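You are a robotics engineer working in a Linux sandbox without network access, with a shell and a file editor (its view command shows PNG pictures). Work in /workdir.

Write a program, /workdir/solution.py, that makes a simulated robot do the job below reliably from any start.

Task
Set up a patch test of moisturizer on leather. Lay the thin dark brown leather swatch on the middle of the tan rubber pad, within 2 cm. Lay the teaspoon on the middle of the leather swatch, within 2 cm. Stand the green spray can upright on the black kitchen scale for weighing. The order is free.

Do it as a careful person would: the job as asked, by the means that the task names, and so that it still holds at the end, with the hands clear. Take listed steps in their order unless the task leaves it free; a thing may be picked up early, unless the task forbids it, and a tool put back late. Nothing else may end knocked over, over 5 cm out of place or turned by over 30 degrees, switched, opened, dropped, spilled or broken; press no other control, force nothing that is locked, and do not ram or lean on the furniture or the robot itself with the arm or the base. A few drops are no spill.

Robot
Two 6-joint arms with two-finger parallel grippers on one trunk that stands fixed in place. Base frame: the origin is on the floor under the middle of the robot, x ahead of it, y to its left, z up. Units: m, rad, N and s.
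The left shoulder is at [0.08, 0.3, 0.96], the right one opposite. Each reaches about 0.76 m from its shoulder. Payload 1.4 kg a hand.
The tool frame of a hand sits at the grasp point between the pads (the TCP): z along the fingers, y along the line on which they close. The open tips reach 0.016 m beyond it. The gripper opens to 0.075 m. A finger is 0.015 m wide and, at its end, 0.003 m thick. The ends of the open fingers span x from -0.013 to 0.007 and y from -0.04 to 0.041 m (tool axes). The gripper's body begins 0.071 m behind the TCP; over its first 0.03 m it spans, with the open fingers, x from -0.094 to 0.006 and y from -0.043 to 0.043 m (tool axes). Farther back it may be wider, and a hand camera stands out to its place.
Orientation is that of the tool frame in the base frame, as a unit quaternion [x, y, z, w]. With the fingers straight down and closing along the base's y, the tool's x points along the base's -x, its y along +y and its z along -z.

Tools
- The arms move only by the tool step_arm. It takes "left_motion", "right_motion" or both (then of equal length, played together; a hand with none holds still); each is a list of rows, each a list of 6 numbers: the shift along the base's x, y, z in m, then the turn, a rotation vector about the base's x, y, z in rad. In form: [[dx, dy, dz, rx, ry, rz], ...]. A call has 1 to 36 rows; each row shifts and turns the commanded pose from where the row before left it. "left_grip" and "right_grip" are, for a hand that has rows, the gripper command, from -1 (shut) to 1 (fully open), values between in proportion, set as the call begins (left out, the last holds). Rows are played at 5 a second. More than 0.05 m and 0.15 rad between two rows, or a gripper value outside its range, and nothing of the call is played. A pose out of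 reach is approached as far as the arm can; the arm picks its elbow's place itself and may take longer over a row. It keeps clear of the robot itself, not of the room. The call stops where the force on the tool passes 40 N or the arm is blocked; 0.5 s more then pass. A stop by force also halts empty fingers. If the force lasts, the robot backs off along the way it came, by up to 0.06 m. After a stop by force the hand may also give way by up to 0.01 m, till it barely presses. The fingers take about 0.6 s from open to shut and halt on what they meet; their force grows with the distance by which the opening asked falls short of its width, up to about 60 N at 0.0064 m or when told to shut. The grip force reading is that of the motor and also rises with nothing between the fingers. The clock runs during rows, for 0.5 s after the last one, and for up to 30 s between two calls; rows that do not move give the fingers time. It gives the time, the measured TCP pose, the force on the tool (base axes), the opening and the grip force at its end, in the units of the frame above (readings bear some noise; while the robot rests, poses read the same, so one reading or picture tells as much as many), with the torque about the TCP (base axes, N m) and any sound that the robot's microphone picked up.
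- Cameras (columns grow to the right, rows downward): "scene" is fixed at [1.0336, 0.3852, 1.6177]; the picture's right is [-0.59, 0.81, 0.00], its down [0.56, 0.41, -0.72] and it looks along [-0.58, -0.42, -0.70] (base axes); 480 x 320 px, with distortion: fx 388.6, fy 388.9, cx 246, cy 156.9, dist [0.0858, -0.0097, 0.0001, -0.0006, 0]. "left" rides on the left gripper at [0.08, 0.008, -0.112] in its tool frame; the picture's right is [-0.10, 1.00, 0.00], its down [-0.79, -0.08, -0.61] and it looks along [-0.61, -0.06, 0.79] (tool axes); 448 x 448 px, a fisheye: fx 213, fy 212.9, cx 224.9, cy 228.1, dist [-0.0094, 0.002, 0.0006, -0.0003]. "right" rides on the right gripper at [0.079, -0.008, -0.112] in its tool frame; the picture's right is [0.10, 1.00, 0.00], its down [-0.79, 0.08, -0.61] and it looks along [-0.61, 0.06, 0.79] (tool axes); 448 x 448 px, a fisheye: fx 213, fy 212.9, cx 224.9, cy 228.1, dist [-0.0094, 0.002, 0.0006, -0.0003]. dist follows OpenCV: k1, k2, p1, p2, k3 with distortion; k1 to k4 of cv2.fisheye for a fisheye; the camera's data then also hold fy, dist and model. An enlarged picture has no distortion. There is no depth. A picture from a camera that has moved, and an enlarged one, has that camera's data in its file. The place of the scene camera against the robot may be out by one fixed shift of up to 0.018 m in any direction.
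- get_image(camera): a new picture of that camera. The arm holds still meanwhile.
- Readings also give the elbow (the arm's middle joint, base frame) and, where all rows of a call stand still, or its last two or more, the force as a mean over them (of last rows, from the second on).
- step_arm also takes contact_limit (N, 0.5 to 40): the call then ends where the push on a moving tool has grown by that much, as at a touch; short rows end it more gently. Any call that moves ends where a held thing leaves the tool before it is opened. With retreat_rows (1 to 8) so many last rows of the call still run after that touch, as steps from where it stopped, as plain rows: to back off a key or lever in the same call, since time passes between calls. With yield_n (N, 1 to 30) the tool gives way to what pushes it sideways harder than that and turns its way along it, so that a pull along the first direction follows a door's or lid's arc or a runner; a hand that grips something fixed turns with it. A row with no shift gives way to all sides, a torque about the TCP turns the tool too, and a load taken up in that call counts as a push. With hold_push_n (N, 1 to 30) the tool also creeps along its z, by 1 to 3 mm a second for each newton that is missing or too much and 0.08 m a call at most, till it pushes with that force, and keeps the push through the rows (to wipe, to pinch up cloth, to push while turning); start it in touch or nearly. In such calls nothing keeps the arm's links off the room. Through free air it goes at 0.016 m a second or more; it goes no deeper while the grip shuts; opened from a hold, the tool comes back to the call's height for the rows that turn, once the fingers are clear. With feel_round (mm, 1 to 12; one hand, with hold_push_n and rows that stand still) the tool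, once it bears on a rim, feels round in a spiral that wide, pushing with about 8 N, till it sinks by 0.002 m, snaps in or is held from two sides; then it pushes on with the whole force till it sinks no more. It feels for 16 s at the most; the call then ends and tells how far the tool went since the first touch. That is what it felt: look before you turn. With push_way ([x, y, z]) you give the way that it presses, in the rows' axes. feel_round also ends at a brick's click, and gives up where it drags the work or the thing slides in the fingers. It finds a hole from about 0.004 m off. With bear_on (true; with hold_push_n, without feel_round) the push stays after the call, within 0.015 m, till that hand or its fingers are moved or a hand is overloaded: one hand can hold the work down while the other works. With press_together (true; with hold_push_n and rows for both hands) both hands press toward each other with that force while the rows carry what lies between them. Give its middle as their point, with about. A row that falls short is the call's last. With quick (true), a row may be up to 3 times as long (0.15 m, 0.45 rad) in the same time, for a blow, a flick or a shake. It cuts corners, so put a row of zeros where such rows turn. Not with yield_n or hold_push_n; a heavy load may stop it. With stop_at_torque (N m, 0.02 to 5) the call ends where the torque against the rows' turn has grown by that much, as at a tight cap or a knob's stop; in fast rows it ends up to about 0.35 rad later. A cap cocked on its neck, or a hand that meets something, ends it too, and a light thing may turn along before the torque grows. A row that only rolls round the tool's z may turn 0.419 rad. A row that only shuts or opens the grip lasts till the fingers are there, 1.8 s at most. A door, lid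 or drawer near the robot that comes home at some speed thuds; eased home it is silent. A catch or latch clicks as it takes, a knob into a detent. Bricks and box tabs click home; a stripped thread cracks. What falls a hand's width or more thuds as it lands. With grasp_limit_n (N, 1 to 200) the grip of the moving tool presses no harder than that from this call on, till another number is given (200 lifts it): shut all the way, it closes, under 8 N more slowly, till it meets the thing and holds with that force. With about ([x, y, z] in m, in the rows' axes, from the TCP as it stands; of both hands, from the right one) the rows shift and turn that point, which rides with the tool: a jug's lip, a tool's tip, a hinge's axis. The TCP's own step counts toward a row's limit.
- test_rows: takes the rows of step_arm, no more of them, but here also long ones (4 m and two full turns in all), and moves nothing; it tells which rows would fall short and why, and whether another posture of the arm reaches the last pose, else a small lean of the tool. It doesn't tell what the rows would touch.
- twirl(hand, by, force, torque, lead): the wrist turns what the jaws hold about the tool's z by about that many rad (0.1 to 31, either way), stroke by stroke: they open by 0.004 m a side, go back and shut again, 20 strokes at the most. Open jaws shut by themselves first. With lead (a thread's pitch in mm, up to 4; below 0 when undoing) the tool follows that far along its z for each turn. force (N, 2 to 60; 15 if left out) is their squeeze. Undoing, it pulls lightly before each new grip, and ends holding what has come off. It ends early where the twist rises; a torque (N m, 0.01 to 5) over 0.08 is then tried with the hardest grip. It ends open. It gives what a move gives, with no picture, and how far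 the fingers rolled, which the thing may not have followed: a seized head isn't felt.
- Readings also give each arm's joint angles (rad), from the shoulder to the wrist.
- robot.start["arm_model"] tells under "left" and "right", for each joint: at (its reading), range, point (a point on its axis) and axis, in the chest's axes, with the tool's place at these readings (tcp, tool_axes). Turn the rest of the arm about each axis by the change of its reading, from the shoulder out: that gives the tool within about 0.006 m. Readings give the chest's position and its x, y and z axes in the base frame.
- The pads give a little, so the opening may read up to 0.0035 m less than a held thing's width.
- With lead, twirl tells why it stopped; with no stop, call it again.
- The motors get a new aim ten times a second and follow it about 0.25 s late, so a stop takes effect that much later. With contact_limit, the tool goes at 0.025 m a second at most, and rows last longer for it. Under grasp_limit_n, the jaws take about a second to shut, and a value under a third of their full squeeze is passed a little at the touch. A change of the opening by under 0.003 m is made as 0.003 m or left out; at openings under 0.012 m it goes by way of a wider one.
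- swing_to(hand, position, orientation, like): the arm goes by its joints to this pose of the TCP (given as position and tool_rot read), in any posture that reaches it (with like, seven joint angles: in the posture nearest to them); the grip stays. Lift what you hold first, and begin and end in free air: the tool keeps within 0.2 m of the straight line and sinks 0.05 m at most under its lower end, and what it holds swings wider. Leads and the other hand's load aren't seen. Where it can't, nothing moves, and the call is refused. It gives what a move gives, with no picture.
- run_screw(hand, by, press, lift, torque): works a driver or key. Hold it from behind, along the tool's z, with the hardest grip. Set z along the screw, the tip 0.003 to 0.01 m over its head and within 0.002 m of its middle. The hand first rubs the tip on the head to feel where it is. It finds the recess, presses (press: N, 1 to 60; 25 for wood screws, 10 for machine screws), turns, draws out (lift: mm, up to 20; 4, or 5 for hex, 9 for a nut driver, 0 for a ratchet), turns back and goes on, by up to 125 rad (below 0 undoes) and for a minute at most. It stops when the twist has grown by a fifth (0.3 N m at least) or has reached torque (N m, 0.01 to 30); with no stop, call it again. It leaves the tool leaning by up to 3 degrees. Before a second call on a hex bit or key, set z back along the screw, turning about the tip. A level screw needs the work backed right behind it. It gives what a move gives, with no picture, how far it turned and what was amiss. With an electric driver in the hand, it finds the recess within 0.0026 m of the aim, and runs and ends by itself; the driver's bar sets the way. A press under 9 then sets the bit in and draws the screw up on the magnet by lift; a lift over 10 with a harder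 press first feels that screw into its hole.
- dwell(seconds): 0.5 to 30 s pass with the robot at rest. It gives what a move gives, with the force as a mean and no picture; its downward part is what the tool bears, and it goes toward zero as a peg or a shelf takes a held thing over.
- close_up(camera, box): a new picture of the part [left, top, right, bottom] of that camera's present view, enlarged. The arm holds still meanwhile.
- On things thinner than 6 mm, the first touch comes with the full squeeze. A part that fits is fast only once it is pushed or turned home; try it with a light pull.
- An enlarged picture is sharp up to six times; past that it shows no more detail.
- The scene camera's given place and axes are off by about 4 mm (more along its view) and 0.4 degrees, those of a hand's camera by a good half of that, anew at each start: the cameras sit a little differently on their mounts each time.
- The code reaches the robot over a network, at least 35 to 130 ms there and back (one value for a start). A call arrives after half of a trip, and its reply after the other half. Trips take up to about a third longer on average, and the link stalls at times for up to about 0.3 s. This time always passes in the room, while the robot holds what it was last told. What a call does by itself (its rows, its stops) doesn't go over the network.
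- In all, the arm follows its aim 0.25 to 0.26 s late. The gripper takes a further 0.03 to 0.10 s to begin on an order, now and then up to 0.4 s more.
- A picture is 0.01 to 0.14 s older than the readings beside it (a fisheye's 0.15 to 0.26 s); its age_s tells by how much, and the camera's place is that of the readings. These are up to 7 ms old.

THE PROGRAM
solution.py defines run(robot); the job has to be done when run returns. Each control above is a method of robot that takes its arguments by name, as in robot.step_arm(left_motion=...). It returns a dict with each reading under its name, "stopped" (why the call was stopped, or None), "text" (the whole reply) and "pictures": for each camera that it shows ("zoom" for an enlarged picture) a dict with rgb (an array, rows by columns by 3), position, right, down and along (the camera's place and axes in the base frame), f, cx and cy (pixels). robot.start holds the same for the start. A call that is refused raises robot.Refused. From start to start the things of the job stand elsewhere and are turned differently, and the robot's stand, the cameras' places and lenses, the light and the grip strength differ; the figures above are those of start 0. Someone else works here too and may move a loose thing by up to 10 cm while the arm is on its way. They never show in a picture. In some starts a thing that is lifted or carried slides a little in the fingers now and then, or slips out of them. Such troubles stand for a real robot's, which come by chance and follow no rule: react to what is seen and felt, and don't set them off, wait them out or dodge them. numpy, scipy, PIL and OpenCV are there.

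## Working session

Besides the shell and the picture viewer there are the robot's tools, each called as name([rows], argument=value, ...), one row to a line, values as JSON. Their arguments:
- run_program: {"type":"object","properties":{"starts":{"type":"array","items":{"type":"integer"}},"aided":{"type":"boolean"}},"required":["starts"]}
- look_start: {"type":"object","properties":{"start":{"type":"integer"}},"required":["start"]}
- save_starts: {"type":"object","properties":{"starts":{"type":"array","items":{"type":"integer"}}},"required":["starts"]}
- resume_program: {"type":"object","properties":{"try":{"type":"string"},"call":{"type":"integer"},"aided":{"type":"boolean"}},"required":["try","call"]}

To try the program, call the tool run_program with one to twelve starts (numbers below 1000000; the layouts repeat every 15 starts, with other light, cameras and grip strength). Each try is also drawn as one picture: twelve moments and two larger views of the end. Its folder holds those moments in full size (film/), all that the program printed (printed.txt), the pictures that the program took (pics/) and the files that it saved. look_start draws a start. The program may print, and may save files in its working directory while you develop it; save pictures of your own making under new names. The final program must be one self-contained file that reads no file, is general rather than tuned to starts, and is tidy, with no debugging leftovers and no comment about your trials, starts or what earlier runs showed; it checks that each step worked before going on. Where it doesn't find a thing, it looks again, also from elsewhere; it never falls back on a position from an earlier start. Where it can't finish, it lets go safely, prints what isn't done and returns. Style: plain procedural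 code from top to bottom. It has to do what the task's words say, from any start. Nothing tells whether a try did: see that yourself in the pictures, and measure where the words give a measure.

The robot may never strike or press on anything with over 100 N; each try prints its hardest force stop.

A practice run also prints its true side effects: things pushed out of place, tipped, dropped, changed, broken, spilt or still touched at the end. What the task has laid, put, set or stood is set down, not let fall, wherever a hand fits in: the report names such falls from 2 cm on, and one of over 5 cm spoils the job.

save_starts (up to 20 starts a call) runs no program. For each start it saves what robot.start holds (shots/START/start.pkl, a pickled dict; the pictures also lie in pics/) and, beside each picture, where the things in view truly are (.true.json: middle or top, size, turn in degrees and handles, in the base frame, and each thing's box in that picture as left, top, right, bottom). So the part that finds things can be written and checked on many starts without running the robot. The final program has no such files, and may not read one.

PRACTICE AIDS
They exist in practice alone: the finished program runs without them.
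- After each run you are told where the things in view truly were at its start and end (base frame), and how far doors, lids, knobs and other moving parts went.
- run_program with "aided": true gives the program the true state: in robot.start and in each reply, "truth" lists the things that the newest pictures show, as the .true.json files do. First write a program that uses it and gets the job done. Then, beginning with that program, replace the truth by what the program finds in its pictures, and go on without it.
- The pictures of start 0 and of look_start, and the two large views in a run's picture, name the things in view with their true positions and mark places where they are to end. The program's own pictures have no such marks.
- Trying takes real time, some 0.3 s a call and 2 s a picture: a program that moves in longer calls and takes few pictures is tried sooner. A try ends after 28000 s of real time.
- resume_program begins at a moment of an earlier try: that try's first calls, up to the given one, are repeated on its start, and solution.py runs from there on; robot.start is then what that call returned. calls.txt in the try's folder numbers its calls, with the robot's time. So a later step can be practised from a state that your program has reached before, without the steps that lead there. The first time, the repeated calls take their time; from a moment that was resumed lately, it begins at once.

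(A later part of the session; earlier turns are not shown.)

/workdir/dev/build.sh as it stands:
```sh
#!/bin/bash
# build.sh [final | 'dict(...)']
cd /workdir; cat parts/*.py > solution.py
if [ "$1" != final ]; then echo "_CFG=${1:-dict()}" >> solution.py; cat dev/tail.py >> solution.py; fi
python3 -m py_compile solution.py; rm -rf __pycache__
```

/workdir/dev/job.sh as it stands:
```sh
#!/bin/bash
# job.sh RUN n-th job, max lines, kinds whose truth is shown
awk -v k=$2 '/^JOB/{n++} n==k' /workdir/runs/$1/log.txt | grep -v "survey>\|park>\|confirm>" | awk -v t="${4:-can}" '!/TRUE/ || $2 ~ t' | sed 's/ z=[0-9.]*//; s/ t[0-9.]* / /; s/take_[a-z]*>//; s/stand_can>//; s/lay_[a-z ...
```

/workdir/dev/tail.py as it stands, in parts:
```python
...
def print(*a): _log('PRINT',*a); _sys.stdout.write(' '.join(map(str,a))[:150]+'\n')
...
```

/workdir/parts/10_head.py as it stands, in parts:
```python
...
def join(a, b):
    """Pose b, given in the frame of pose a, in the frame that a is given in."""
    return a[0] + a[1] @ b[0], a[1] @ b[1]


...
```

```bash
cd /workdir && head -c 600 runs/028_start200/calls.txt; echo; for s in 200 202 201; do awk '{print $0}' runs/028_start$s/calls.txt | python3 -c "
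import sys,re,itertools
L=[l for l in sys.stdin]
def k(l):
    if 'close_up' in l: return 'z'
    if 'get_image' in l: return 'S' if 'scene' in l else 'H'
    return 'l' if 'left' in l else 'r'
print(' '.join(f'{a}{len(list(b))}' for a,b in itertools.groupby(map(k,L))))"; done
```

```text
1 2.0 s step_arm
2 4.2 s step_arm
3 4.3 s get_image
4 4.8 s close_up
5 5.3 s close_up
6 6.1 s close_up
7 7.0 s close_up
8 8.7 s close_up
9 13.9 s step_arm
10 14.0 s close_up
11 14.3 s get_image
12 16.3 s step_arm
13 16.4 s close_up
14 18.6 s step_arm
15 19.6 s step_arm
16 19.7 s close_up
17 22.4 s step_arm
18 23.8 s step_arm
19 28.4 s step_arm
20 28.5 s close_up
21 28.7 s get_image
22 28.8 s close_up
23 29.3 s close_up
24 29.6 s close_up
25 29.8 s get_image
26 30.3 s close_up
27 32.0 s step_arm
28 33.0 s step_arm
29 33.1 s close_up
30 33.4 s get_image
31 33.5 s close_up
32 34.0 s close_up
33 3
r2 H1 z5 r1 z1 H1 r1 z1 r2 z1 r3 z1 H1 z3 H1 z1 r2 z1 H1 z5 r1 z1 H1 z3 r4 H1 z45 r1 H1 r2 H1 r2 H1 r4 z1 H1 z1 r11 z1 r3 H1 z44 r1 H1 r2 H1 r9 H1 r3 H1 r1 H2 r14 H1 z11
r4 H1 z13 r1 z1 H1 r1 z1 r2 z1 r5 z1 H1 z3 H1 z1 r1 z2 r1 z1 r4 H1 z5 r1 H1 r2 H1 r3 H1 r6 z1 H1 z1 r12 z1 r3 H1 z5 r2 H1 r1 H1 r9 H1 r3 H1 r2 H2 r13 H1 z5 r1 H1 r1 H1 r7 H1 r1 H1 r9 H1 r2 H1 r2 H2 r13 H1 z5
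r2 H1 z5 r1 z1 H1 r1 z1 r2 z1 r5 z1 H1 z1 r2 z2 r1 z1 r4 H1 z5 r1 H1 r2 H1 r2 H1 r4 z1 H1 z1 r12 z1 r3 H1 z5 r1 H1 r2 H1 r10 H1 r3 H1 r2 H2 r13 H1 z5
```

View /workdir/runs/028_start200/film.png

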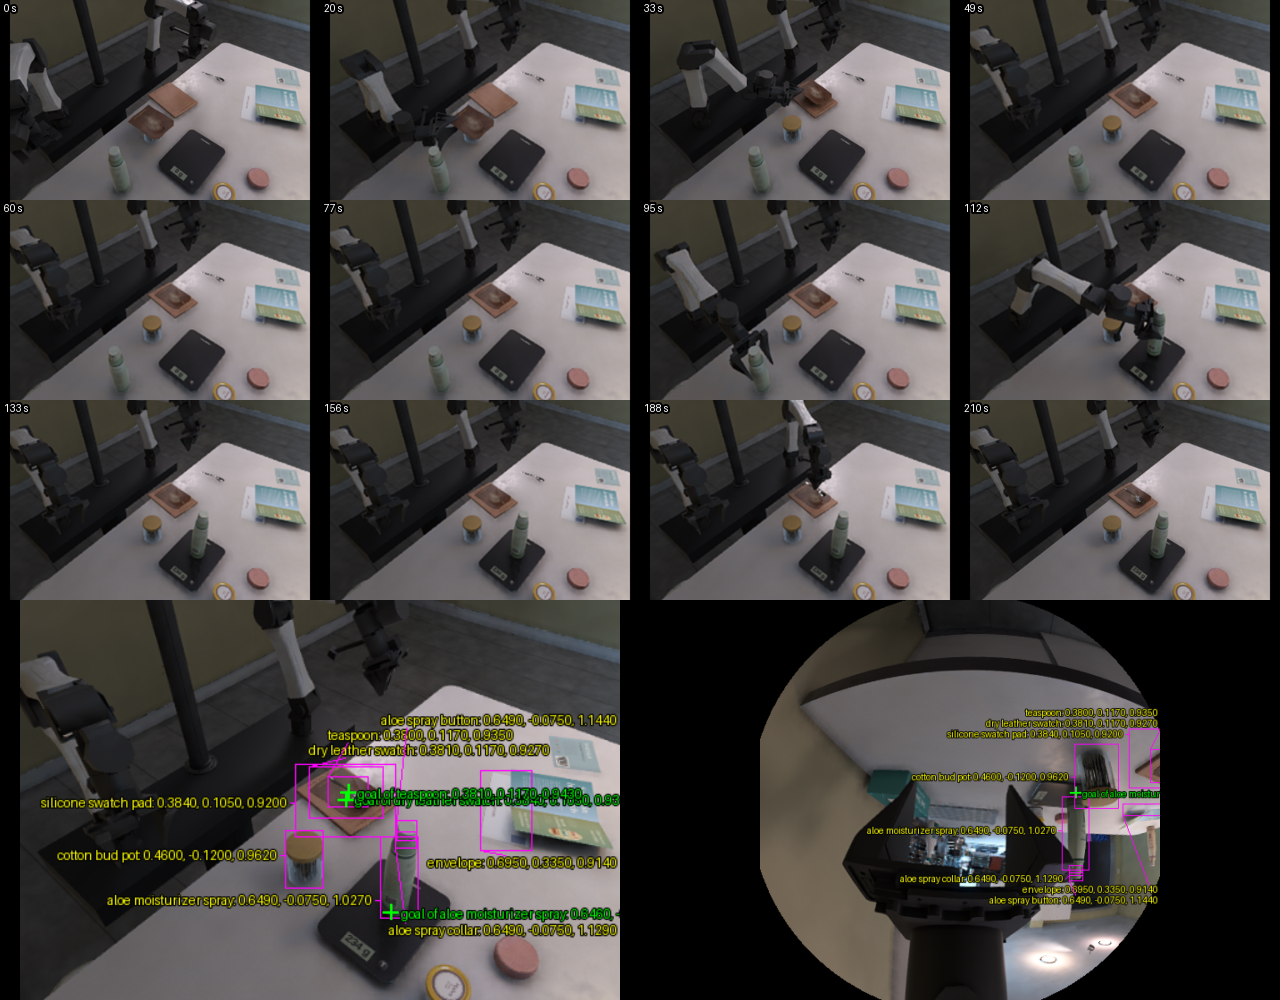

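```bash
cd /workdir && dev/build.sh
```

```text
(no output)
```

run_program(starts=[302,303,304,305,307,308,309,313,320,322,335,350], aided=true)

```text
start 302: the program ran to its end; ended at 138 s after 125 calls; force stops 0; side effects: none; picture: runs/029_start302/film.png
truly, at the start (base frame, m): dry leather swatch middle [0.46, -0.12, 1.01], turned -90.0 degrees; silicone swatch pad middle [0.466, 0.029, 0.92], turned 97.0 degrees; teaspoon middle [0.442, 0.189, 0.921], turned 0.0 degrees; aloe moisturizer spray middle [0.473, -0.283, 1.009], turned -141.0 degrees; kitchen scale pan top [0.68, -0.135, 0.932], turned 0.0 degrees; aloe spray collar middle [0.473, -0.283, 1.111], turned to 0.0 degrees (shut 0.0, open 35.0); aloe spray button middle [0.473, -0.283, 1.126], slid to -0.0 (shut 0.0, open 0.004); envelope middle [0.695, 0.335, 0.914], its own corners [[0.605, 0.43, 0.914], [0.687, 0.204, 0.917], [0.785, 0.24, 0.917], [0.703, 0.466, 0.914]], 100% lying open; cotton bud pot middle [0.46, -0.12, 0.961], turned -90.0 degrees
truly, at the end (base frame, m): dry leather swatch middle [0.466, 0.029, 0.927], turned -76.0 degrees; silicone swatch pad middle [0.466, 0.029, 0.92], turned 97.0 degrees; teaspoon middle [0.467, 0.03, 0.935], turned -9.0 degrees; aloe moisturizer spray middle [0.677, -0.136, 1.027], turned -128.0 degrees; kitchen scale pan top [0.68, -0.135, 0.932], turned 0.0 degrees; cotton bud pot middle [0.46, -0.12, 0.962], turned -90.0 degrees; envelope middle [0.695, 0.335, 0.914], its own corners [[0.605, 0.43, 0.914], [0.687, 0.204, 0.917], [0.785, 0.24, 0.917], [0.703, 0.466, 0.914]], 100% lying open; aloe spray collar middle [0.677, -0.136, 1.129], turned to 0.0 degrees (shut 0.0, open 35.0); aloe spray button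 middle [0.677, -0.136, 1.144], slid to -0.0 (shut 0.0, open 0.004)
truly, parts that move: aloe spray collar turns from 0 (shut) to 35 (open) degrees: 0 at the start, 0 to 0 on the way, 0 at the end; aloe spray button slides from 0 (shut) to 4 (open) mm: -0 at the start, -0 to -0 on the way, -0 at the end; kitchen scale tare button slides from 0 (shut) to 2 (open) mm: -0 at the start, -0 to -0 on the way, -0 at the end

start 303: the program ran to its end; ended at 197 s after 177 calls; force stops 0; side effects: none; picture: runs/029_start303/film.png
truly, at the start (base frame, m): dry leather swatch middle [0.61, -0.07, 1.01], turned -90.0 degrees; silicone swatch pad middle [0.54, 0.117, 0.92], turned -82.0 degrees; teaspoon middle [0.561, 0.407, 0.921], turned 0.0 degrees; aloe moisturizer spray middle [0.561, -0.272, 1.009], turned 38.0 degrees; kitchen scale pan top [0.751, -0.032, 0.932], turned 0.0 degrees; aloe spray collar middle [0.561, -0.272, 1.111], turned to 0.0 degrees (shut 0.0, open 35.0); aloe spray button middle [0.561, -0.272, 1.126], slid to -0.0 (shut 0.0, open 0.004); cotton bud pot middle [0.61, -0.07, 0.961], turned -90.0 degrees
truly, at the end (base frame, m): dry leather swatch middle [0.534, 0.118, 0.927], turned -82.0 degrees; silicone swatch pad middle [0.539, 0.116, 0.92], turned -82.0 degrees; teaspoon middle [0.537, 0.117, 0.935], turned -27.0 degrees; aloe moisturizer spray middle [0.734, -0.053, 1.027], turned 78.0 degrees; kitchen scale pan top [0.751, -0.032, 0.932], turned 0.0 degrees; cotton bud pot middle [0.61, -0.07, 0.962], turned -90.0 degrees
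truly, parts that move: aloe spray collar turns from 0 (shut) to 35 (open) degrees: 0 at the start, 0 to 0 on the way, 0 at the end; aloe spray button slides from 0 (shut) to 4 (open) mm: -0 at the start, -0 to -0 on the way, -0 at the end; kitchen scale tare button slides from 0 (shut) to 2 (open) mm: -0 at the start, -0 to -0 on the way, -0 at the end
the left arm was stopped: stopped in row 6 (left hand): the held thing left the tool; the commanded pose is now the measured one

start 304: the program ran to its end; ended at 133 s after 120 calls; force stops 0; side effects: none; picture: runs/029_start304/film.png
truly, at the start (base frame, m): dry leather swatch middle [0.46, -0.12, 1.01], turned -90.0 degrees; silicone swatch pad middle [0.429, 0.117, 0.92], turned -73.0 degrees; teaspoon middle [0.523, 0.321, 0.921], turned 0.0 degrees; aloe moisturizer spray middle [0.449, -0.313, 1.009], turned -124.0 degrees; kitchen scale pan top [0.68, -0.105, 0.932], turned 0.0 degrees; aloe spray collar middle [0.449, -0.313, 1.111], turned to 0.0 degrees (shut 0.0, open 35.0); aloe spray button middle [0.449, -0.313, 1.126], slid to -0.0 (shut 0.0, open 0.004); envelope middle [0.695, 0.335, 0.914], its own corners [[0.605, 0.43, 0.914], [0.687, 0.204, 0.917], [0.785, 0.24, 0.917], [0.703, 0.466, 0.914]], 100% lying open; cotton bud pot middle [0.46, -0.12, 0.961], turned -90.0 degrees
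truly, at the end (base frame, m): dry leather swatch middle [0.426, 0.117, 0.927], turned -89.0 degrees; silicone swatch pad middle [0.429, 0.117, 0.92], turned -73.0 degrees; teaspoon middle [0.429, 0.118, 0.935], turned 2.0 degrees; aloe moisturizer spray middle [0.677, -0.11, 1.027], turned -98.0 degrees; kitchen scale pan top [0.68, -0.105, 0.932], turned 0.0 degrees; cotton bud pot middle [0.46, -0.12, 0.962], turned -90.0 degrees; envelope middle [0.695, 0.335, 0.914], its own corners [[0.605, 0.43, 0.914], [0.687, 0.204, 0.917], [0.785, 0.24, 0.917], [0.703, 0.466, 0.914]], 100% lying open; aloe spray collar middle [0.677, -0.11, 1.129], turned to 0.0 degrees (shut 0.0, open 35.0)
truly, parts that move: aloe spray collar turns from 0 (shut) to 35 (open) degrees: 0 at the start, 0 to 0 on the way, 0 at the end; aloe spray button slides from 0 (shut) to 4 (open) mm: -0 at the start, -0 to -0 on the way, -0 at the end; kitchen scale tare button slides from 0 (shut) to 2 (open) mm: -0 at the start, -0 to -0 on the way, -0 at the end

start 305: the program ran to its end; ended at 236 s after 204 calls; force stops 0; side effects: none; picture: runs/029_start305/film.png
truly, at the start (base frame, m): dry leather swatch middle [0.46, -0.12, 1.01], turned -90.0 degrees; silicone swatch pad middle [0.384, 0.105, 0.92], turned -99.0 degrees; teaspoon middle [0.438, 0.38, 0.921], turned 0.0 degrees; aloe moisturizer spray middle [0.522, -0.343, 1.009], turned -174.0 degrees; kitchen scale pan top [0.646, -0.082, 0.932], turned 0.0 degrees; aloe spray collar middle [0.522, -0.343, 1.111], turned to 0.0 degrees (shut 0.0, open 35.0); aloe spray button middle [0.522, -0.343, 1.126], slid to -0.0 (shut 0.0, open 0.004); envelope middle [0.695, 0.335, 0.914], its own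 corners [[0.605, 0.43, 0.914], [0.687, 0.204, 0.917], [0.785, 0.24, 0.917], [0.703, 0.466, 0.914]], 100% lying open; cotton bud pot middle [0.46, -0.12, 0.961], turned -90.0 degrees
truly, at the end (base frame, m): dry leather swatch middle [0.381, 0.105, 0.927], turned -103.0 degrees; silicone swatch pad middle [0.384, 0.105, 0.92], turned -99.0 degrees; teaspoon middle [0.385, 0.107, 0.935], turned -31.0 degrees; aloe moisturizer spray middle [0.658, -0.083, 1.027], turned -135.0 degrees; kitchen scale pan top [0.646, -0.082, 0.932], turned 0.0 degrees; cotton bud pot middle [0.46, -0.12, 0.962], turned -90.0 degrees
truly, parts that move: aloe spray collar turns from 0 (shut) to 35 (open) degrees: 0 at the start, 0 to 0 on the way, 0 at the end; aloe spray button slides from 0 (shut) to 4 (open) mm: -0 at the start, -0 to -0 on the way, -0 at the end; kitchen scale tare button slides from 0 (shut) to 2 (open) mm: -0 at the start, -0 to -0 on the way, -0 at the end
the can has slid down in the fingers
the spoon has slipped out of the left hand
the spoon has slipped out of the left hand

start 307: the program ran to its end; ended at 184 s after 160 calls; force stops 0; side effects: none; picture: runs/029_start307/film.png
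truly, at the start (base frame, m): dry leather swatch middle [0.61, -0.27, 1.01], turned -90.0 degrees; silicone swatch pad middle [0.549, -0.07, 0.92], turned 80.0 degrees; teaspoon middle [0.561, 0.15, 0.921], turned 0.0 degrees; aloe moisturizer spray middle [0.612, -0.43, 1.009], turned 142.0 degrees; kitchen scale pan top [0.83, -0.186, 0.932], turned 0.0 degrees; cotton bud pot middle [0.61, -0.27, 0.961], turned -90.0 degrees; aloe spray collar middle [0.612, -0.43, 1.111], turned to 0.0 degrees (shut 0.0, open 35.0); aloe spray button middle [0.612, -0.43, 1.126], slid to -0.0 (shut 0.0, open 0.004); kitchen scale middle [0.83, -0.204, 0.923], turned 0.0 degrees
truly, at the end (base frame, m): dry leather swatch middle [0.549, -0.07, 0.927], turned -89.0 degrees; silicone swatch pad middle [0.549, -0.07, 0.92], turned 80.0 degrees; teaspoon middle [0.559, -0.08, 0.935], turned -29.0 degrees; aloe moisturizer spray middle [0.797, -0.198, 1.027], turned 155.0 degrees; kitchen scale pan top [0.83, -0.186, 0.932], turned 0.0 degrees; cotton bud pot middle [0.61, -0.27, 0.962], turned -90.0 degrees
truly, parts that move: aloe spray collar turns from 0 (shut) to 35 (open) degrees: 0 at the start, 0 to 0 on the way, 0 at the end; aloe spray button slides from 0 (shut) to 4 (open) mm: -0 at the start, -0 to -0 on the way, -0 at the end; kitchen scale tare button slides from 0 (shut) to 2 (open) mm: -0 at the start, -0 to -0 on the way, -0 at the end
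the can has slid down in the fingers

start 308: the program ran to its end; ended at 143 s after 124 calls; force stops 0; side effects: none; picture: runs/029_start308/film.png
truly, at the start (base frame, m): dry leather swatch middle [0.61, -0.17, 1.01], turned -90.0 degrees; silicone swatch pad middle [0.558, 0.035, 0.92], turned 111.0 degrees; teaspoon middle [0.609, 0.298, 0.921], turned 0.0 degrees; aloe moisturizer spray middle [0.57, -0.382, 1.009], turned 98.0 degrees; kitchen scale pan top [0.83, -0.163, 0.932], turned 0.0 degrees; cotton bud pot middle [0.61, -0.17, 0.961], turned -90.0 degrees; aloe spray collar middle [0.57, -0.382, 1.111], turned to 0.0 degrees (shut 0.0, open 35.0); aloe spray button middle [0.57, -0.382, 1.126], slid to -0.0 (shut 0.0, open 0.004); envelope middle [0.845, 0.285, 0.914], its own corners [[0.755, 0.38, 0.914], [0.837, 0.154, 0.917], [0.935, 0.19, 0.917], [0.853, 0.416, 0.914]], 100% lying open
truly, at the end (base frame, m): dry leather swatch middle [0.558, 0.03, 0.927], turned -64.0 degrees; silicone swatch pad middle [0.558, 0.035, 0.92], turned 111.0 degrees; teaspoon middle [0.559, 0.027, 0.935], turned -8.0 degrees; aloe moisturizer spray middle [0.785, -0.201, 1.027], turned 123.0 degrees; kitchen scale pan top [0.83, -0.163, 0.932], turned 0.0 degrees; cotton bud pot middle [0.61, -0.17, 0.962], turned -90.0 degrees
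truly, parts that move: aloe spray collar turns from 0 (shut) to 35 (open) degrees: 0 at the start, 0 to 0 on the way, 0 at the end; aloe spray button slides from 0 (shut) to 4 (open) mm: -0 at the start, -0 to -0 on the way, -0 at the end; kitchen scale tare button slides from 0 (shut) to 2 (open) mm: -0 at the start, -0 to -0 on the way, -0 at the end

start 309: the program ran to its end; ended at 197 s after 171 calls; force stops 0; side effects: none; picture: runs/029_start309/film.png
truly, at the start (base frame, m): dry leather swatch middle [0.51, -0.07, 1.01], turned -90.0 degrees; silicone swatch pad middle [0.512, 0.235, 0.92], turned -67.0 degrees; teaspoon middle [0.44, 0.449, 0.921], turned 0.0 degrees; aloe moisturizer spray middle [0.569, -0.302, 1.009], turned -76.0 degrees; kitchen scale pan top [0.73, 0.011, 0.932], turned 0.0 degrees; aloe spray collar middle [0.569, -0.302, 1.111], turned to 0.0 degrees (shut 0.0, open 35.0); aloe spray button middle [0.569, -0.302, 1.126], slid to -0.0 (shut 0.0, open 0.004); cotton bud pot middle [0.51, -0.07, 0.961], turned -90.0 degrees
truly, at the end (base frame, m): dry leather swatch middle [0.512, 0.244, 0.927], turned -73.0 degrees; silicone swatch pad middle [0.512, 0.235, 0.92], turned -67.0 degrees; teaspoon middle [0.511, 0.243, 0.935], turned -13.0 degrees; aloe moisturizer spray middle [0.722, -0.012, 1.027], turned -37.0 degrees; kitchen scale pan top [0.73, 0.011, 0.932], turned 0.0 degrees; cotton bud pot middle [0.51, -0.07, 0.962], turned -90.0 degrees
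truly, parts that move: aloe spray collar turns from 0 (shut) to 35 (open) degrees: 0 at the start, 0 to 0 on the way, 0 at the end; aloe spray button slides from 0 (shut) to 4 (open) mm: -0 at the start, -0 to -0 on the way, -0 at the end; kitchen scale tare button slides from 0 (shut) to 2 (open) mm: -0 at the start, -0 to -0 on the way, -0 at the end
the left hand does not see the spoon where it should be

start 313: the program ran to its end; ended at 190 s after 180 calls; force stops 0; side effects: none; picture: runs/029_start313/film.png
truly, at the start (base frame, m): dry leather swatch middle [0.46, -0.07, 1.01], turned -90.0 degrees; silicone swatch pad middle [0.455, 0.137, 0.92], turned 102.0 degrees; teaspoon middle [0.459, 0.371, 0.921], turned 0.0 degrees; aloe moisturizer spray middle [0.41, -0.192, 1.009], turned -149.0 degrees; kitchen scale pan top [0.68, -0.065, 0.932], turned 0.0 degrees; aloe spray collar middle [0.41, -0.192, 1.111], turned to 0.0 degrees (shut 0.0, open 35.0); aloe spray button middle [0.41, -0.192, 1.126], slid to -0.0 (shut 0.0, open 0.004); cotton bud pot middle [0.46, -0.07, 0.961], turned -90.0 degrees; envelope middle [0.695, 0.385, 0.914], its own corners [[0.605, 0.48, 0.914], [0.687, 0.254, 0.917], [0.785, 0.29, 0.917], [0.703, 0.516, 0.914]], 100% lying open
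truly, at the end (base frame, m): dry leather swatch middle [0.454, 0.143, 0.927], turned -69.0 degrees; silicone swatch pad middle [0.455, 0.137, 0.92], turned 102.0 degrees; teaspoon middle [0.458, 0.147, 0.935], turned 3.0 degrees; aloe moisturizer spray middle [0.695, -0.061, 1.027], turned -146.0 degrees; kitchen scale pan top [0.68, -0.065, 0.932], turned 0.0 degrees; cotton bud pot middle [0.46, -0.07, 0.962], turned -90.0 degrees; envelope middle [0.695, 0.385, 0.914], its own corners [[0.605, 0.48, 0.914], [0.687, 0.254, 0.917], [0.785, 0.29, 0.917], [0.703, 0.516, 0.914]], 100% lying open
truly, parts that move: aloe spray collar turns from 0 (shut) to 35 (open) degrees: 0 at the start, 0 to 0 on the way, 0 at the end; aloe spray button slides from 0 (shut) to 4 (open) mm: -0 at the start, -0 to -0 on the way, -0 at the end; kitchen scale tare button slides from 0 (shut) to 2 (open) mm: -0 at the start, -0 to -0 on the way, -0 at the end
the right hand has missed the can
the scale has been moved

start 320: the program ran to its end; ended at 137 s after 124 calls; force stops 0; side effects: none; picture: runs/029_start320/film.png
truly, at the start (base frame, m): dry leather swatch middle [0.46, -0.12, 1.01], turned -90.0 degrees; silicone swatch pad middle [0.384, 0.105, 0.92], turned -99.0 degrees; teaspoon middle [0.438, 0.38, 0.921], turned 0.0 degrees; aloe moisturizer spray middle [0.522, -0.343, 1.009], turned -174.0 degrees; kitchen scale pan top [0.646, -0.082, 0.932], turned 0.0 degrees; aloe spray collar middle [0.522, -0.343, 1.111], turned to 0.0 degrees (shut 0.0, open 35.0); aloe spray button middle [0.522, -0.343, 1.126], slid to -0.0 (shut 0.0, open 0.004); envelope middle [0.695, 0.335, 0.914], its own corners [[0.605, 0.43, 0.914],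 [0.687, 0.204, 0.917], [0.785, 0.24, 0.917], [0.703, 0.466, 0.914]], 100% lying open; cotton bud pot middle [0.46, -0.12, 0.961], turned -90.0 degrees
truly, at the end (base frame, m): dry leather swatch middle [0.384, 0.105, 0.927], turned -94.0 degrees; silicone swatch pad middle [0.384, 0.105, 0.92], turned -99.0 degrees; teaspoon middle [0.388, 0.108, 0.935], turned -28.0 degrees; aloe moisturizer spray middle [0.646, -0.088, 1.027], turned -136.0 degrees; kitchen scale pan top [0.646, -0.082, 0.932], turned 0.0 degrees; cotton bud pot middle [0.46, -0.12, 0.962], turned -90.0 degrees; envelope middle [0.695, 0.335, 0.914], its own corners [[0.605, 0.43, 0.914], [0.687, 0.204, 0.917], [0.785, 0.24, 0.917], [0.703, 0.466, 0.914]], 100% lying open; aloe spray collar middle [0.646, -0.088, 1.129], turned to 0.0 degrees (shut 0.0, open 35.0); aloe spray button middle [0.646, -0.088, 1.144], slid to -0.0 (shut 0.0, open 0.004)
truly, parts that move: aloe spray collar turns from 0 (shut) to 35 (open) degrees: 0 at the start, 0 to 0 on the way, 0 at the end; aloe spray button slides from 0 (shut) to 4 (open) mm: -0 at the start, -0 to -0 on the way, -0 at the end; kitchen scale tare button slides from 0 (shut) to 2 (open) mm: -0 at the start, -0 to -0 on the way, -0 at the end

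start 322: the program ran to its end; ended at 146 s after 124 calls; force stops 0; side effects: none; picture: runs/029_start322/film.png
truly, at the start (base frame, m): dry leather swatch middle [0.61, -0.27, 1.01], turned -90.0 degrees; silicone swatch pad middle [0.549, -0.07, 0.92], turned 80.0 degrees; teaspoon middle [0.561, 0.15, 0.921], turned 0.0 degrees; aloe moisturizer spray middle [0.612, -0.43, 1.009], turned 142.0 degrees; kitchen scale pan top [0.83, -0.186, 0.932], turned 0.0 degrees; cotton bud pot middle [0.61, -0.27, 0.961], turned -90.0 degrees; aloe spray collar middle [0.612, -0.43, 1.111], turned to 0.0 degrees (shut 0.0, open 35.0); aloe spray button middle [0.612, -0.43, 1.126], slid to -0.0 (shut 0.0, open 0.004); kitchen scale middle [0.83, -0.204, 0.923], turned 0.0 degrees
truly, at the end (base frame, m): dry leather swatch middle [0.552, -0.066, 0.927], turned -79.0 degrees; silicone swatch pad middle [0.549, -0.07, 0.92], turned 80.0 degrees; teaspoon middle [0.555, -0.069, 0.935], turned -20.0 degrees; aloe moisturizer spray middle [0.781, -0.19, 1.028], turned 153.0 degrees; kitchen scale pan top [0.83, -0.186, 0.932], turned 0.0 degrees; cotton bud pot middle [0.61, -0.27, 0.962], turned -90.0 degrees
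truly, parts that move: aloe spray collar turns from 0 (shut) to 35 (open) degrees: 0 at the start, 0 to 0 on the way, 0 at the end; aloe spray button slides from 0 (shut) to 4 (open) mm: -0 at the start, -0 to -0 on the way, -0 at the end; kitchen scale tare button slides from 0 (shut) to 2 (open) mm: -0 at the start, -0 to -0 on the way, -0 at the end

start 335: the program ran to its end; ended at 154 s after 139 calls; force stops 0; side effects: none; picture: runs/029_start335/film.png
truly, at the start (base frame, m): dry leather swatch middle [0.46, -0.12, 1.01], turned -90.0 degrees; silicone swatch pad middle [0.384, 0.105, 0.92], turned -99.0 degrees; teaspoon middle [0.438, 0.38, 0.921], turned 0.0 degrees; aloe moisturizer spray middle [0.522, -0.343, 1.009], turned -174.0 degrees; kitchen scale pan top [0.646, -0.082, 0.932], turned 0.0 degrees; aloe spray collar middle [0.522, -0.343, 1.111], turned to 0.0 degrees (shut 0.0, open 35.0); aloe spray button middle [0.522, -0.343, 1.126], slid to -0.0 (shut 0.0, open 0.004); envelope middle [0.695, 0.335, 0.914], its own corners [[0.605, 0.43, 0.914], [0.687, 0.204, 0.917], [0.785, 0.24, 0.917], [0.703, 0.466, 0.914]], 100% lying open; cotton bud pot middle [0.46, -0.12, 0.961], turned -90.0 degrees
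truly, at the end (base frame, m): dry leather swatch middle [0.383, 0.106, 0.927], turned -104.0 degrees; silicone swatch pad middle [0.384, 0.105, 0.92], turned -99.0 degrees; teaspoon middle [0.386, 0.109, 0.935], turned -28.0 degrees; aloe moisturizer spray middle [0.66, -0.09, 1.027], turned -135.0 degrees; kitchen scale pan top [0.646, -0.082, 0.932], turned 0.0 degrees; cotton bud pot middle [0.46, -0.12, 0.962], turned -90.0 degrees; aloe spray collar middle [0.66, -0.09, 1.129], turned to 0.0 degrees (shut 0.0, open 35.0); aloe spray button middle [0.66, -0.09, 1.144], slid to -0.0 (shut 0.0, open 0.004)
truly, parts that move: aloe spray collar turns from 0 (shut) to 35 (open) degrees: 0 at the start, 0 to 0 on the way, 0 at the end; aloe spray button slides from 0 (shut) to 4 (open) mm: -0 at the start, -0 to -0 on the way, -0 at the end; kitchen scale tare button slides from 0 (shut) to 2 (open) mm: -0 at the start, -0 to -0 on the way, -0 at the end

start 350: the program ran to its end; ended at 194 s after 179 calls; force stops 0; side effects: none; picture: runs/029_start350/film.png
truly, at the start (base frame, m): dry leather swatch middle [0.46, -0.12, 1.01], turned -90.0 degrees; silicone swatch pad middle [0.384, 0.105, 0.92], turned -99.0 degrees; teaspoon middle [0.438, 0.38, 0.921], turned 0.0 degrees; aloe moisturizer spray middle [0.522, -0.343, 1.009], turned -174.0 degrees; kitchen scale pan top [0.646, -0.082, 0.932], turned 0.0 degrees; aloe spray collar middle [0.522, -0.343, 1.111], turned to 0.0 degrees (shut 0.0, open 35.0); aloe spray button middle [0.522, -0.343, 1.126], slid to -0.0 (shut 0.0, open 0.004); envelope middle [0.695, 0.335, 0.914], its own corners [[0.605, 0.43, 0.914], [0.687, 0.204, 0.917], [0.785, 0.24, 0.917],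 [0.703, 0.466, 0.914]], 100% lying open; cotton bud pot middle [0.46, -0.12, 0.961], turned -90.0 degrees
truly, at the end (base frame, m): dry leather swatch middle [0.387, 0.108, 0.927], turned -103.0 degrees; silicone swatch pad middle [0.384, 0.105, 0.92], turned -99.0 degrees; teaspoon middle [0.39, 0.107, 0.935], turned -34.0 degrees; aloe moisturizer spray middle [0.649, -0.086, 1.027], turned -134.0 degrees; kitchen scale pan top [0.646, -0.082, 0.932], turned 0.0 degrees; cotton bud pot middle [0.46, -0.12, 0.962], turned -90.0 degrees; envelope middle [0.695, 0.335, 0.914], its own corners [[0.605, 0.43, 0.914], [0.687, 0.204, 0.917], [0.785, 0.24, 0.917], [0.703, 0.466, 0.914]], 100% lying open; aloe spray collar middle [0.649, -0.086, 1.129], turned to 0.0 degrees (shut 0.0, open 35.0); aloe spray button middle [0.649, -0.086, 1.144], slid to -0.0 (shut 0.0, open 0.004)
truly, parts that move: aloe spray collar turns from 0 (shut) to 35 (open) degrees: 0 at the start, 0 to 0 on the way, 0 at the end; aloe spray button slides from 0 (shut) to 4 (open) mm: -0 at the start, -0 to -0 on the way, -0 at the end; kitchen scale tare button slides from 0 (shut) to 2 (open) mm: -0 at the start, -0 to -0 on the way, -0 at the end
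the spoon has slipped out of the left hand
the spoon has slipped out of the left hand
```

```bash
cd /workdir && echo 308; dev/job.sh 029_start308 2 60 can 140 | grep -v "fit#.*find" | sed -n '12,48p' | awk '/TRUE/{t=$0; next} {print}END{print t}' | cut -c1-130; echo 307; awk '/^JOB spoon/{f=1} f' runs/029_start307/log.txt | sed -n '/>grip/,$p' | grep -v "park\|pad=.*at.*find\|find>measure>fit_either_way \(pad\|scale\|can\)" | sed 's/ z=[0-9.]*//; s/ t[0-9.]* / /; s/lay_spoon>//' | cut -c1-135 | head -44
```

```text
308
  fit#33 hand locate_hand scale=0.43 can=0.85 at [439 -369 960] d=[-0 1 -0] rot=[ 0.2  0.3 -0. ]
  fit#34 hand locate_hand can=0.74 at [555 -381 913] d=[-0 0 0] rot=[ 0.1  0.  -0. ]
c54 grip r n7 d=[0 0 0] p=[556 -384 1032] F=[-2.3, 0.03, 0.45] gap=0.0511/55.9 
c55 move r n4 d=[0 0 40] p=[554 -384 1035] F=[0.0, -0.8, -5.8] gap=0.0511/55.8 
c56 move r n4 d=[2 0 37] p=[558 -383 1069] F=[-0.1, -0.5, -5.0] gap=0.0511/55.8 
c57 travel r n18 d=[193 182 21] p=[752 -204 1102] F=[-10.3, -1.7, -4.8] gap=0.0511/56.1 
  fit#36 hand see_load can=0.70 at [751 -204 1102] d=[-1 0 0] rot=[-0.  -0.3  0. ]
  fit#37 zoom see_load can=0.77 at [759 -201 1103] d=[8 3 1] rot=[1.3 0.6 0. ]
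c61 stand_can r n3 d=[0 0 0] p=[752 -202 1103] F=[-9.6, -1.5, -5.2] gap=0.0511/55.5 
c62 lower r n2 d=[1 0 -8] p=[755 -202 1085] F=[4.7, 0.7, 0.1] gap=0.0511/55.7 
c63 lower r n2 d=[3 0 -8] p=[757 -202 1081] F=[6.2, 0.4, 1.0] gap=0.0511/56.0 
c64 lower r n2 d=[2 0 -8] p=[758 -202 1078] F=[-1.2, 0.3, -1.6] gap=0.0511/55.3 
c65 lower r n2 d=[2 0 -8] p=[761 -202 1070] F=[2.1, 1.2, 0.6] gap=0.0511/55.6 
c66 lower r n2 d=[1 -0 -4] p=[761 -202 1070] F=[2.9, 1.0, 0.7] gap=0.0511/55.8 
c67 lower r n2 d=[0 0 -4] p=[762 -201 1064] F=[1.0, -0.2, -0.8] gap=0.0511/55.8 
c68 lower r n2 d=[1 -0 -4] p=[762 -202 1059] F=[1.0, 0.8, -0.9] gap=0.0511/55.2 
c69 lower r n2 d=[1 0 -4] p=[763 -202 1057] F=[-0.1, 0.4, -0.4] gap=0.0511/56.3 
c70 lower r n2 d=[1 0 -4] p=[764 -202 1054] F=[-6.2, -0.2, -2.2] gap=0.0511/56.1 
c71 lower r n2 d=[0 0 -4] p=[765 -202 1053] F=[4.0, 0.4, 0.3] gap=0.0511/55.9 
c72 lower r n2 d=[0 0 -4] p=[766 -202 1053] F=[6.7, 0.6, 1.6] gap=0.0511/56.0 
c73 lower r n2 d=[0 0 -4] p=[768 -201 1054] F=[8.1, -0.1, 2.0] gap=0.0511/55.7 
    TRUE can [0.781, -0.201, 1.028] 123.0 1 [0.932, 1.124]
307
c133 take_spoon>grip l n7 d=[0 0 0] p=[549 146 928] F=[-2.36, 0.43, 1.59] gap=0.0055/26.6 
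    TRUE spoon [0.561, 0.149, 0.921] 1.0 8 [0.912, 0.93]
c134 move l n4 d=[0 0 40] p=[545 148 947] F=[1.3, -0.4, -1.7] gap=0.0055/26.8 
    TRUE spoon [0.557, 0.151, 0.938] 1.0 9 [0.926, 0.95]
c135 move l n3 d=[3 -2 22] p=[549 147 968] F=[0.9, -1.4, -2.0] gap=0.0055/26.6 
    TRUE spoon [0.561, 0.149, 0.96] 1.0 8 [0.951, 0.97]
  fit#71 hand see_load spoon=0.60 at [549 146 967] d=[0 -1 -1] rot=[ 0.4 -0.3 -0.4]
c137 travel l n18 d=[-12 -211 10] p=[540 -61 993] F=[-5.2, 4.6, -2.2] gap=0.0055/26.9 
    TRUE spoon [0.551, -0.061, 0.983] -28.0 7 [0.973, 0.993]
c138 travel>move l n3 d=[-3 -3 -15] p=[536 -65 979] F=[-4.3, 4.0, -1.0] gap=0.0055/25.8 
    TRUE spoon [0.547, -0.064, 0.968] -29.0 8 [0.957, 0.979]
  fit#72 hand locate_hand pad=0.95 scale=0.30 swatch=0.90 can=0.33 at [422 0 997] d=[1 -7 -1] rot=[-0.2 -1.7  0.1]
  fit#73 hand locate_hand swatch=0.76 at [551 -78 928] d=[-1 -1 -1] rot=[-0.1  0.1  0.3]
  fit#74 hand see_load spoon=0.54 at [534 -56 975] d=[-2 1 -2] rot=[2.4 3.  0.2]
c141 lower l n2 d=[1 -2 -8] p=[536 -59 971] F=[0.1, -0.1, 2.4] gap=0.0055/26.5 
    TRUE spoon [0.548, -0.066, 0.963] -29.0 8 [0.952, 0.974]
c142 lower l n2 d=[1 -1 -4] p=[536 -60 966] F=[-2.9, 1.1, -0.3] gap=0.0057/26.6 
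    TRUE spoon [0.548, -0.067, 0.957] -29.0 8 [0.946, 0.969]
c143 lower l n2 d=[1 -2 -4] p=[537 -62 960] F=[-4.7, 3.6, -0.3] gap=0.0057/27.8 
    TRUE spoon [0.549, -0.069, 0.951] -29.0 8 [0.939, 0.963]
c144 lower l n2 d=[1 -2 -4] p=[538 -64 952] F=[-5.8, 4.9, -2.7] gap=0.0057/27.1 
    TRUE spoon [0.549, -0.07, 0.943] -29.0 8 [0.931, 0.956]
c145 lower l n2 d=[1 -2 -4] p=[539 -65 951] F=[-4.8, 4.9, -1.4] gap=0.0055/26.2 
    TRUE spoon [0.551, -0.071, 0.942] -29.0 8 [0.93, 0.954]
c146 lower l n2 d=[0 -1 -4] p=[540 -66 949] F=[-3.7, 2.9, -0.8] gap=0.0055/26.7 
    TRUE spoon [0.552, -0.073, 0.94] -29.0 8 [0.929, 0.952]
c147 lower l n2 d=[0 0 -4] p=[541 -68 946] F=[1.6, -0.2, 1.5] gap=0.0055/26.6 
    TRUE spoon [0.553, -0.075, 0.937] -29.0 8 [0.925, 0.948]
c148 lower l n2 d=[0 0 -4] p=[543 -70 945] F=[1.6, -1.7, 1.4] gap=0.0055/27.1 
    TRUE spoon [0.555, -0.076, 0.936] -29.0 7 [0.926, 0.946]
c149 lower l n2 d=[0 0 -4] p=[546 -72 944] F=[4.7, -3.9, 3.2] gap=0.0057/27.6 
    TRUE spoon [0.558, -0.079, 0.935] -29.0 7 [0.926, 0.944]
c150 lower l n2 d=[0 0 -4] p=[547 -73 944] F=[5.8, -4.6, 4.4] gap=0.0055/26.4 
    TRUE spoon [0.559, -0.08, 0.935] -29.0 7 [0.926, 0.944]
c151 let_go l n3 d=[0 0 0] p=[547 -73 944] F=[1.52, -0.7, 2.34] gap=0.0237/0.1 
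    TRUE spoon [0.559, -0.08, 0.935] -29.0 2 [0.927, 0.943]
c152 let_go>withdraw>move l n8 d=[-41 23 64] p=[503 -48 987] F=[5.1, -2.3, 0.9] gap=0.0237/0.0 
    TRUE spoon [0.559, -0.08, 0.935] -29.0 5 [0.927, 0.943]
c153 let_go>withdraw>move l n3 d=[3 -1 21] p=[503 -47 1002] F=[4.2, -2.5, 0.4] gap=0.0237/0.0 
  fit#77 zoom find>measure>fit_either_way swatch=0.94 at [548 -73 924] d=[-1 -3 -2] rot=[ 0.   0.  -0.3]
  fit#78 zoom find>measure>fit_either_way swatch=0.86 at [546 -76 921] d=[-2 -3 -3] rot=[ 0.   0.  -1.1]
  fit#80 zoom find>measure>fit_either_way spoon=0.98 at [560 -80 930] d=[3 -2 2] rot=[ 1.3 -0.   0.8]
  fit#81 zoom find>measure>fit_either_way spoon=0.53 at [563 -78 928] d=[4 2 -2] rot=[ 5.6 -0.3 -0.1]
bias {'left': '[-6 3 -5]', 'right': '[9 -1 -9]'}
```

```bash
cd /workdir && dev/job.sh 029_start313 2 24 can 150 | cut -c1-150; grep -B8 "PRINT the scale" runs/029_start313/log.txt | cut -c1-150; grep -h "^JOB can" runs/029_start308/log.txt | cut -c1-170
```

```text
JOB can {'pad': '[470 140 914]', 'scale': '[696 -85 914]', 'swatch': '[470 141 926]', 'pot': '[475 -72 914]', 'can': '[426 -195 914]', 'spoon': '[475 
c59 travel r n11 d=[28 126 -28] p=[331 -225 1053] F=[1.6, 0.6, 0.5] gap=0.075/0.1 
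  fit#46 hand locate_hand pad=0.33 scale=0.22 swatch=0.34 can=0.71 spoon=0.00 at [225 -242 998] d=[13 22 -0] rot=[ 0.7 -3.5 -2. ]
  fit#47 hand locate_hand can=0.33 at [444 -179 928] d=[-2 0 -0] rot=[0.2 0.  0.1]
c61 move r n6 d=[51 32 -15] p=[372 -209 1032] F=[-0.3, -1.4, 3.2] gap=0.075/0.0 
  fit#48 hand locate_hand pad=0.27 scale=0.28 swatch=0.44 can=0.66 spoon=0.00 at [246 -247 976] d=[-7 5 -1] rot=[ 0.5 -0.   0.9]
  fit#49 hand locate_hand can=0.42 at [418 -187 914] d=[-1 0 1] rot=[ 0.1  0.1 -0. ]
c63 move r n2 d=[3 7 1] p=[381 -208 1025] F=[-1.8, -1.4, -2.6] gap=0.075/0.0 
c64 move r n2 d=[2 1 7] p=[384 -207 1034] F=[1.0, -1.3, -2.7] gap=0.075/0.0 
c65 move r n6 d=[42 12 -2] p=[424 -196 1031] F=[-4.9, -0.4, -2.2] gap=0.075/0.0 
    TRUE can [0.41, -0.192, 1.009] -148.0 0 [0.914, 1.105]
  fit#50 hand locate_hand pad=0.20 scale=0.11 swatch=0.57 can=0.48 spoon=0.00 at [301 -238 974] d=[-3 -2 -3] rot=[ 0.2  0.1 -0.1]
  fit#51 hand locate_hand can=0.40 at [423 -197 911] d=[-0 0 -1] rot=[ 0.1  0.1 -0. ]
c67 grip r n7 d=[0 0 0] p=[428 -193 1037] F=[-2.21, -0.66, -0.04] gap=0.0479/57.5 
    TRUE can [0.408, -0.181, 1.01] -147.0 1 [0.914, 1.106]
PRINT the right hand has missed the can
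c68  r n3 d=[0 0 0] p=[428 -193 1037] F=[-2.45, -0.67, -0.36] gap=0.0718/0.1 
    TRUE can [0.408, -0.184, 1.01] -147.0 0 [0.914, 1.105]
c69 withdraw>move r n7 d=[-61 -17 33] p=[371 -211 1078] F=[2.0, 0.5, 1.7] gap=0.0718/0.1 
    TRUE can [0.408, -0.183, 1.009] -147.0 0 [0.914, 1.105]
  fit#52 zoom find>measure>fit_either_way pad=0.68 at [469 142 910] d=[-1 3 -4] rot=[0. 0. 0.]
  fit#53 zoom find>measure>fit_either_way scale=0.93 at [696 -84 913] d=[-0 1 -1] rot=[ 0.  0. -0.]
  fit#54 zoom find>measure>fit_either_way swatch=0.93 at [470 141 926] d=[-0 0 -0] rot=[0. 0. 0.]
  fit#55 zoom find>measure>fit_either_way swatch=0.81 at [470 140 927] d=[0 -1 2] rot=[ 0.   0.  -0.5]
c89 t106.2 move r n3 d=[5 3 26] p=[425 -188 1068] z=1.0726 F=[0.3, -0.8, -4.9] gap=0.0485/57.3 
    TRUE can [0.408, -0.188, 1.045] -147.0 1 [0.948, 1.141]
c90 t112.1 stand_can>travel r n23 d=[253 114 22] p=[678 -74 1094] z=1.0986 F=[-6.8, -3.5, -4.1] gap=0.0485/57.9 
    TRUE can [0.664, -0.079, 1.069] -137.0 3 [0.972, 1.166]
  fit#65 zoom confirm>measure>fit_either_way scale=0.62 at [696 -94 913] d=[0 -9 -1] rot=[0. 0. 0.]
  fit#66 zoom find>measure>fit_either_way scale=0.64 at [696 -94 913] d=[0 -9 -1] rot=[0. 0. 0.]
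  fit#67 zoom find>measure>fit_either_way scale=0.64 at [696 -94 914] d=[0 1 -0] rot=[0.  0.  0.1]
  fit#68 zoom find>measure>fit_either_way scale=0.23 at [474 -53 907] d=[4 -3 -3] rot=[ 0.   0.  -4.2]
PRINT the scale has been moved
JOB can {'pad': '[548 39 914]', 'scale': '[818 -183 914]', 'swatch': '[549 36 926]', 'pot': '[598 -168 914]', 'can': '[556 -382 914]', 'spoon': '[601 303 914]'}
```

```bash
cd /workdir && ls && ls parts dev runs | head -120 && cat dev/build.sh && wc -l parts/*
```

```text
dev
parts
pics
runs
shots
solution.py
start0
dev:
build.sh
cam.py
can_views.pkl
ed.py
exp_drag.py
final_v1.py
fits.py
job.sh
jobs.sh
kin.py
lg.sh
m.png
m0.png
m1.png
main_collect.py
mont.py
mot.py
pinch.py
spD.pkl
spfits.pkl
spoon_neg.pkl
spoon_set.pkl
spset.pkl
spset.py
t1.py
t10.py
t11.py
t12.py
t13.py
t14.py
t15.py
t16.py
t17.py
t18.py
t2.py
t22.py
t23.py
t24.py
t25.py
t26.py
t27.py
t28.py
t29.py
t3.py
t30.py
t31.py
t32.py
t33.py
t34.py
t35.py
t36.py
t4.py
t5.py
t6.py
t7.py
t8.py
t9.py
tab.py
tail.py

parts:
10_head.py
20_vision.py
30_arm.py
40_plan.py
50_find.py
60_steps.py

runs:
002_start0
003_start0
004_start0
004_start11
004_start13
004_start2
004_start3
004_start7
007_start0
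008_start0
009_start0
009_start1
009_start2
009_start3
010_start1
010_start10
010_start4
010_start5
010_start6
010_start7
010_start8
010_start9
011_start9
012_start9
013_start9
014_start9
015_start0
015_start11
015_start12
015_start14
015_start2
015_start3
015_start5
015_start7
016_start1
016_start11
016_start13
016_start14
016_start3
016_start9
017_start11
017_start12
017_start13
017_start14
017_start15
017_start16
017_start17
017_start18
017_start19
017_start4
#!/bin/bash
# build.sh [final | 'dict(...)']
cd /workdir; cat parts/*.py > solution.py
if [ "$1" != final ]; then echo "_CFG=${1:-dict()}" >> solution.py; cat dev/tail.py >> solution.py; fi
python3 -m py_compile solution.py; rm -rf __pycache__
  128 parts/10_head.py
  260 parts/20_vision.py
  248 parts/30_arm.py
  288 parts/40_plan.py
  331 parts/50_find.py
  295 parts/60_steps.py
 1550 total
```

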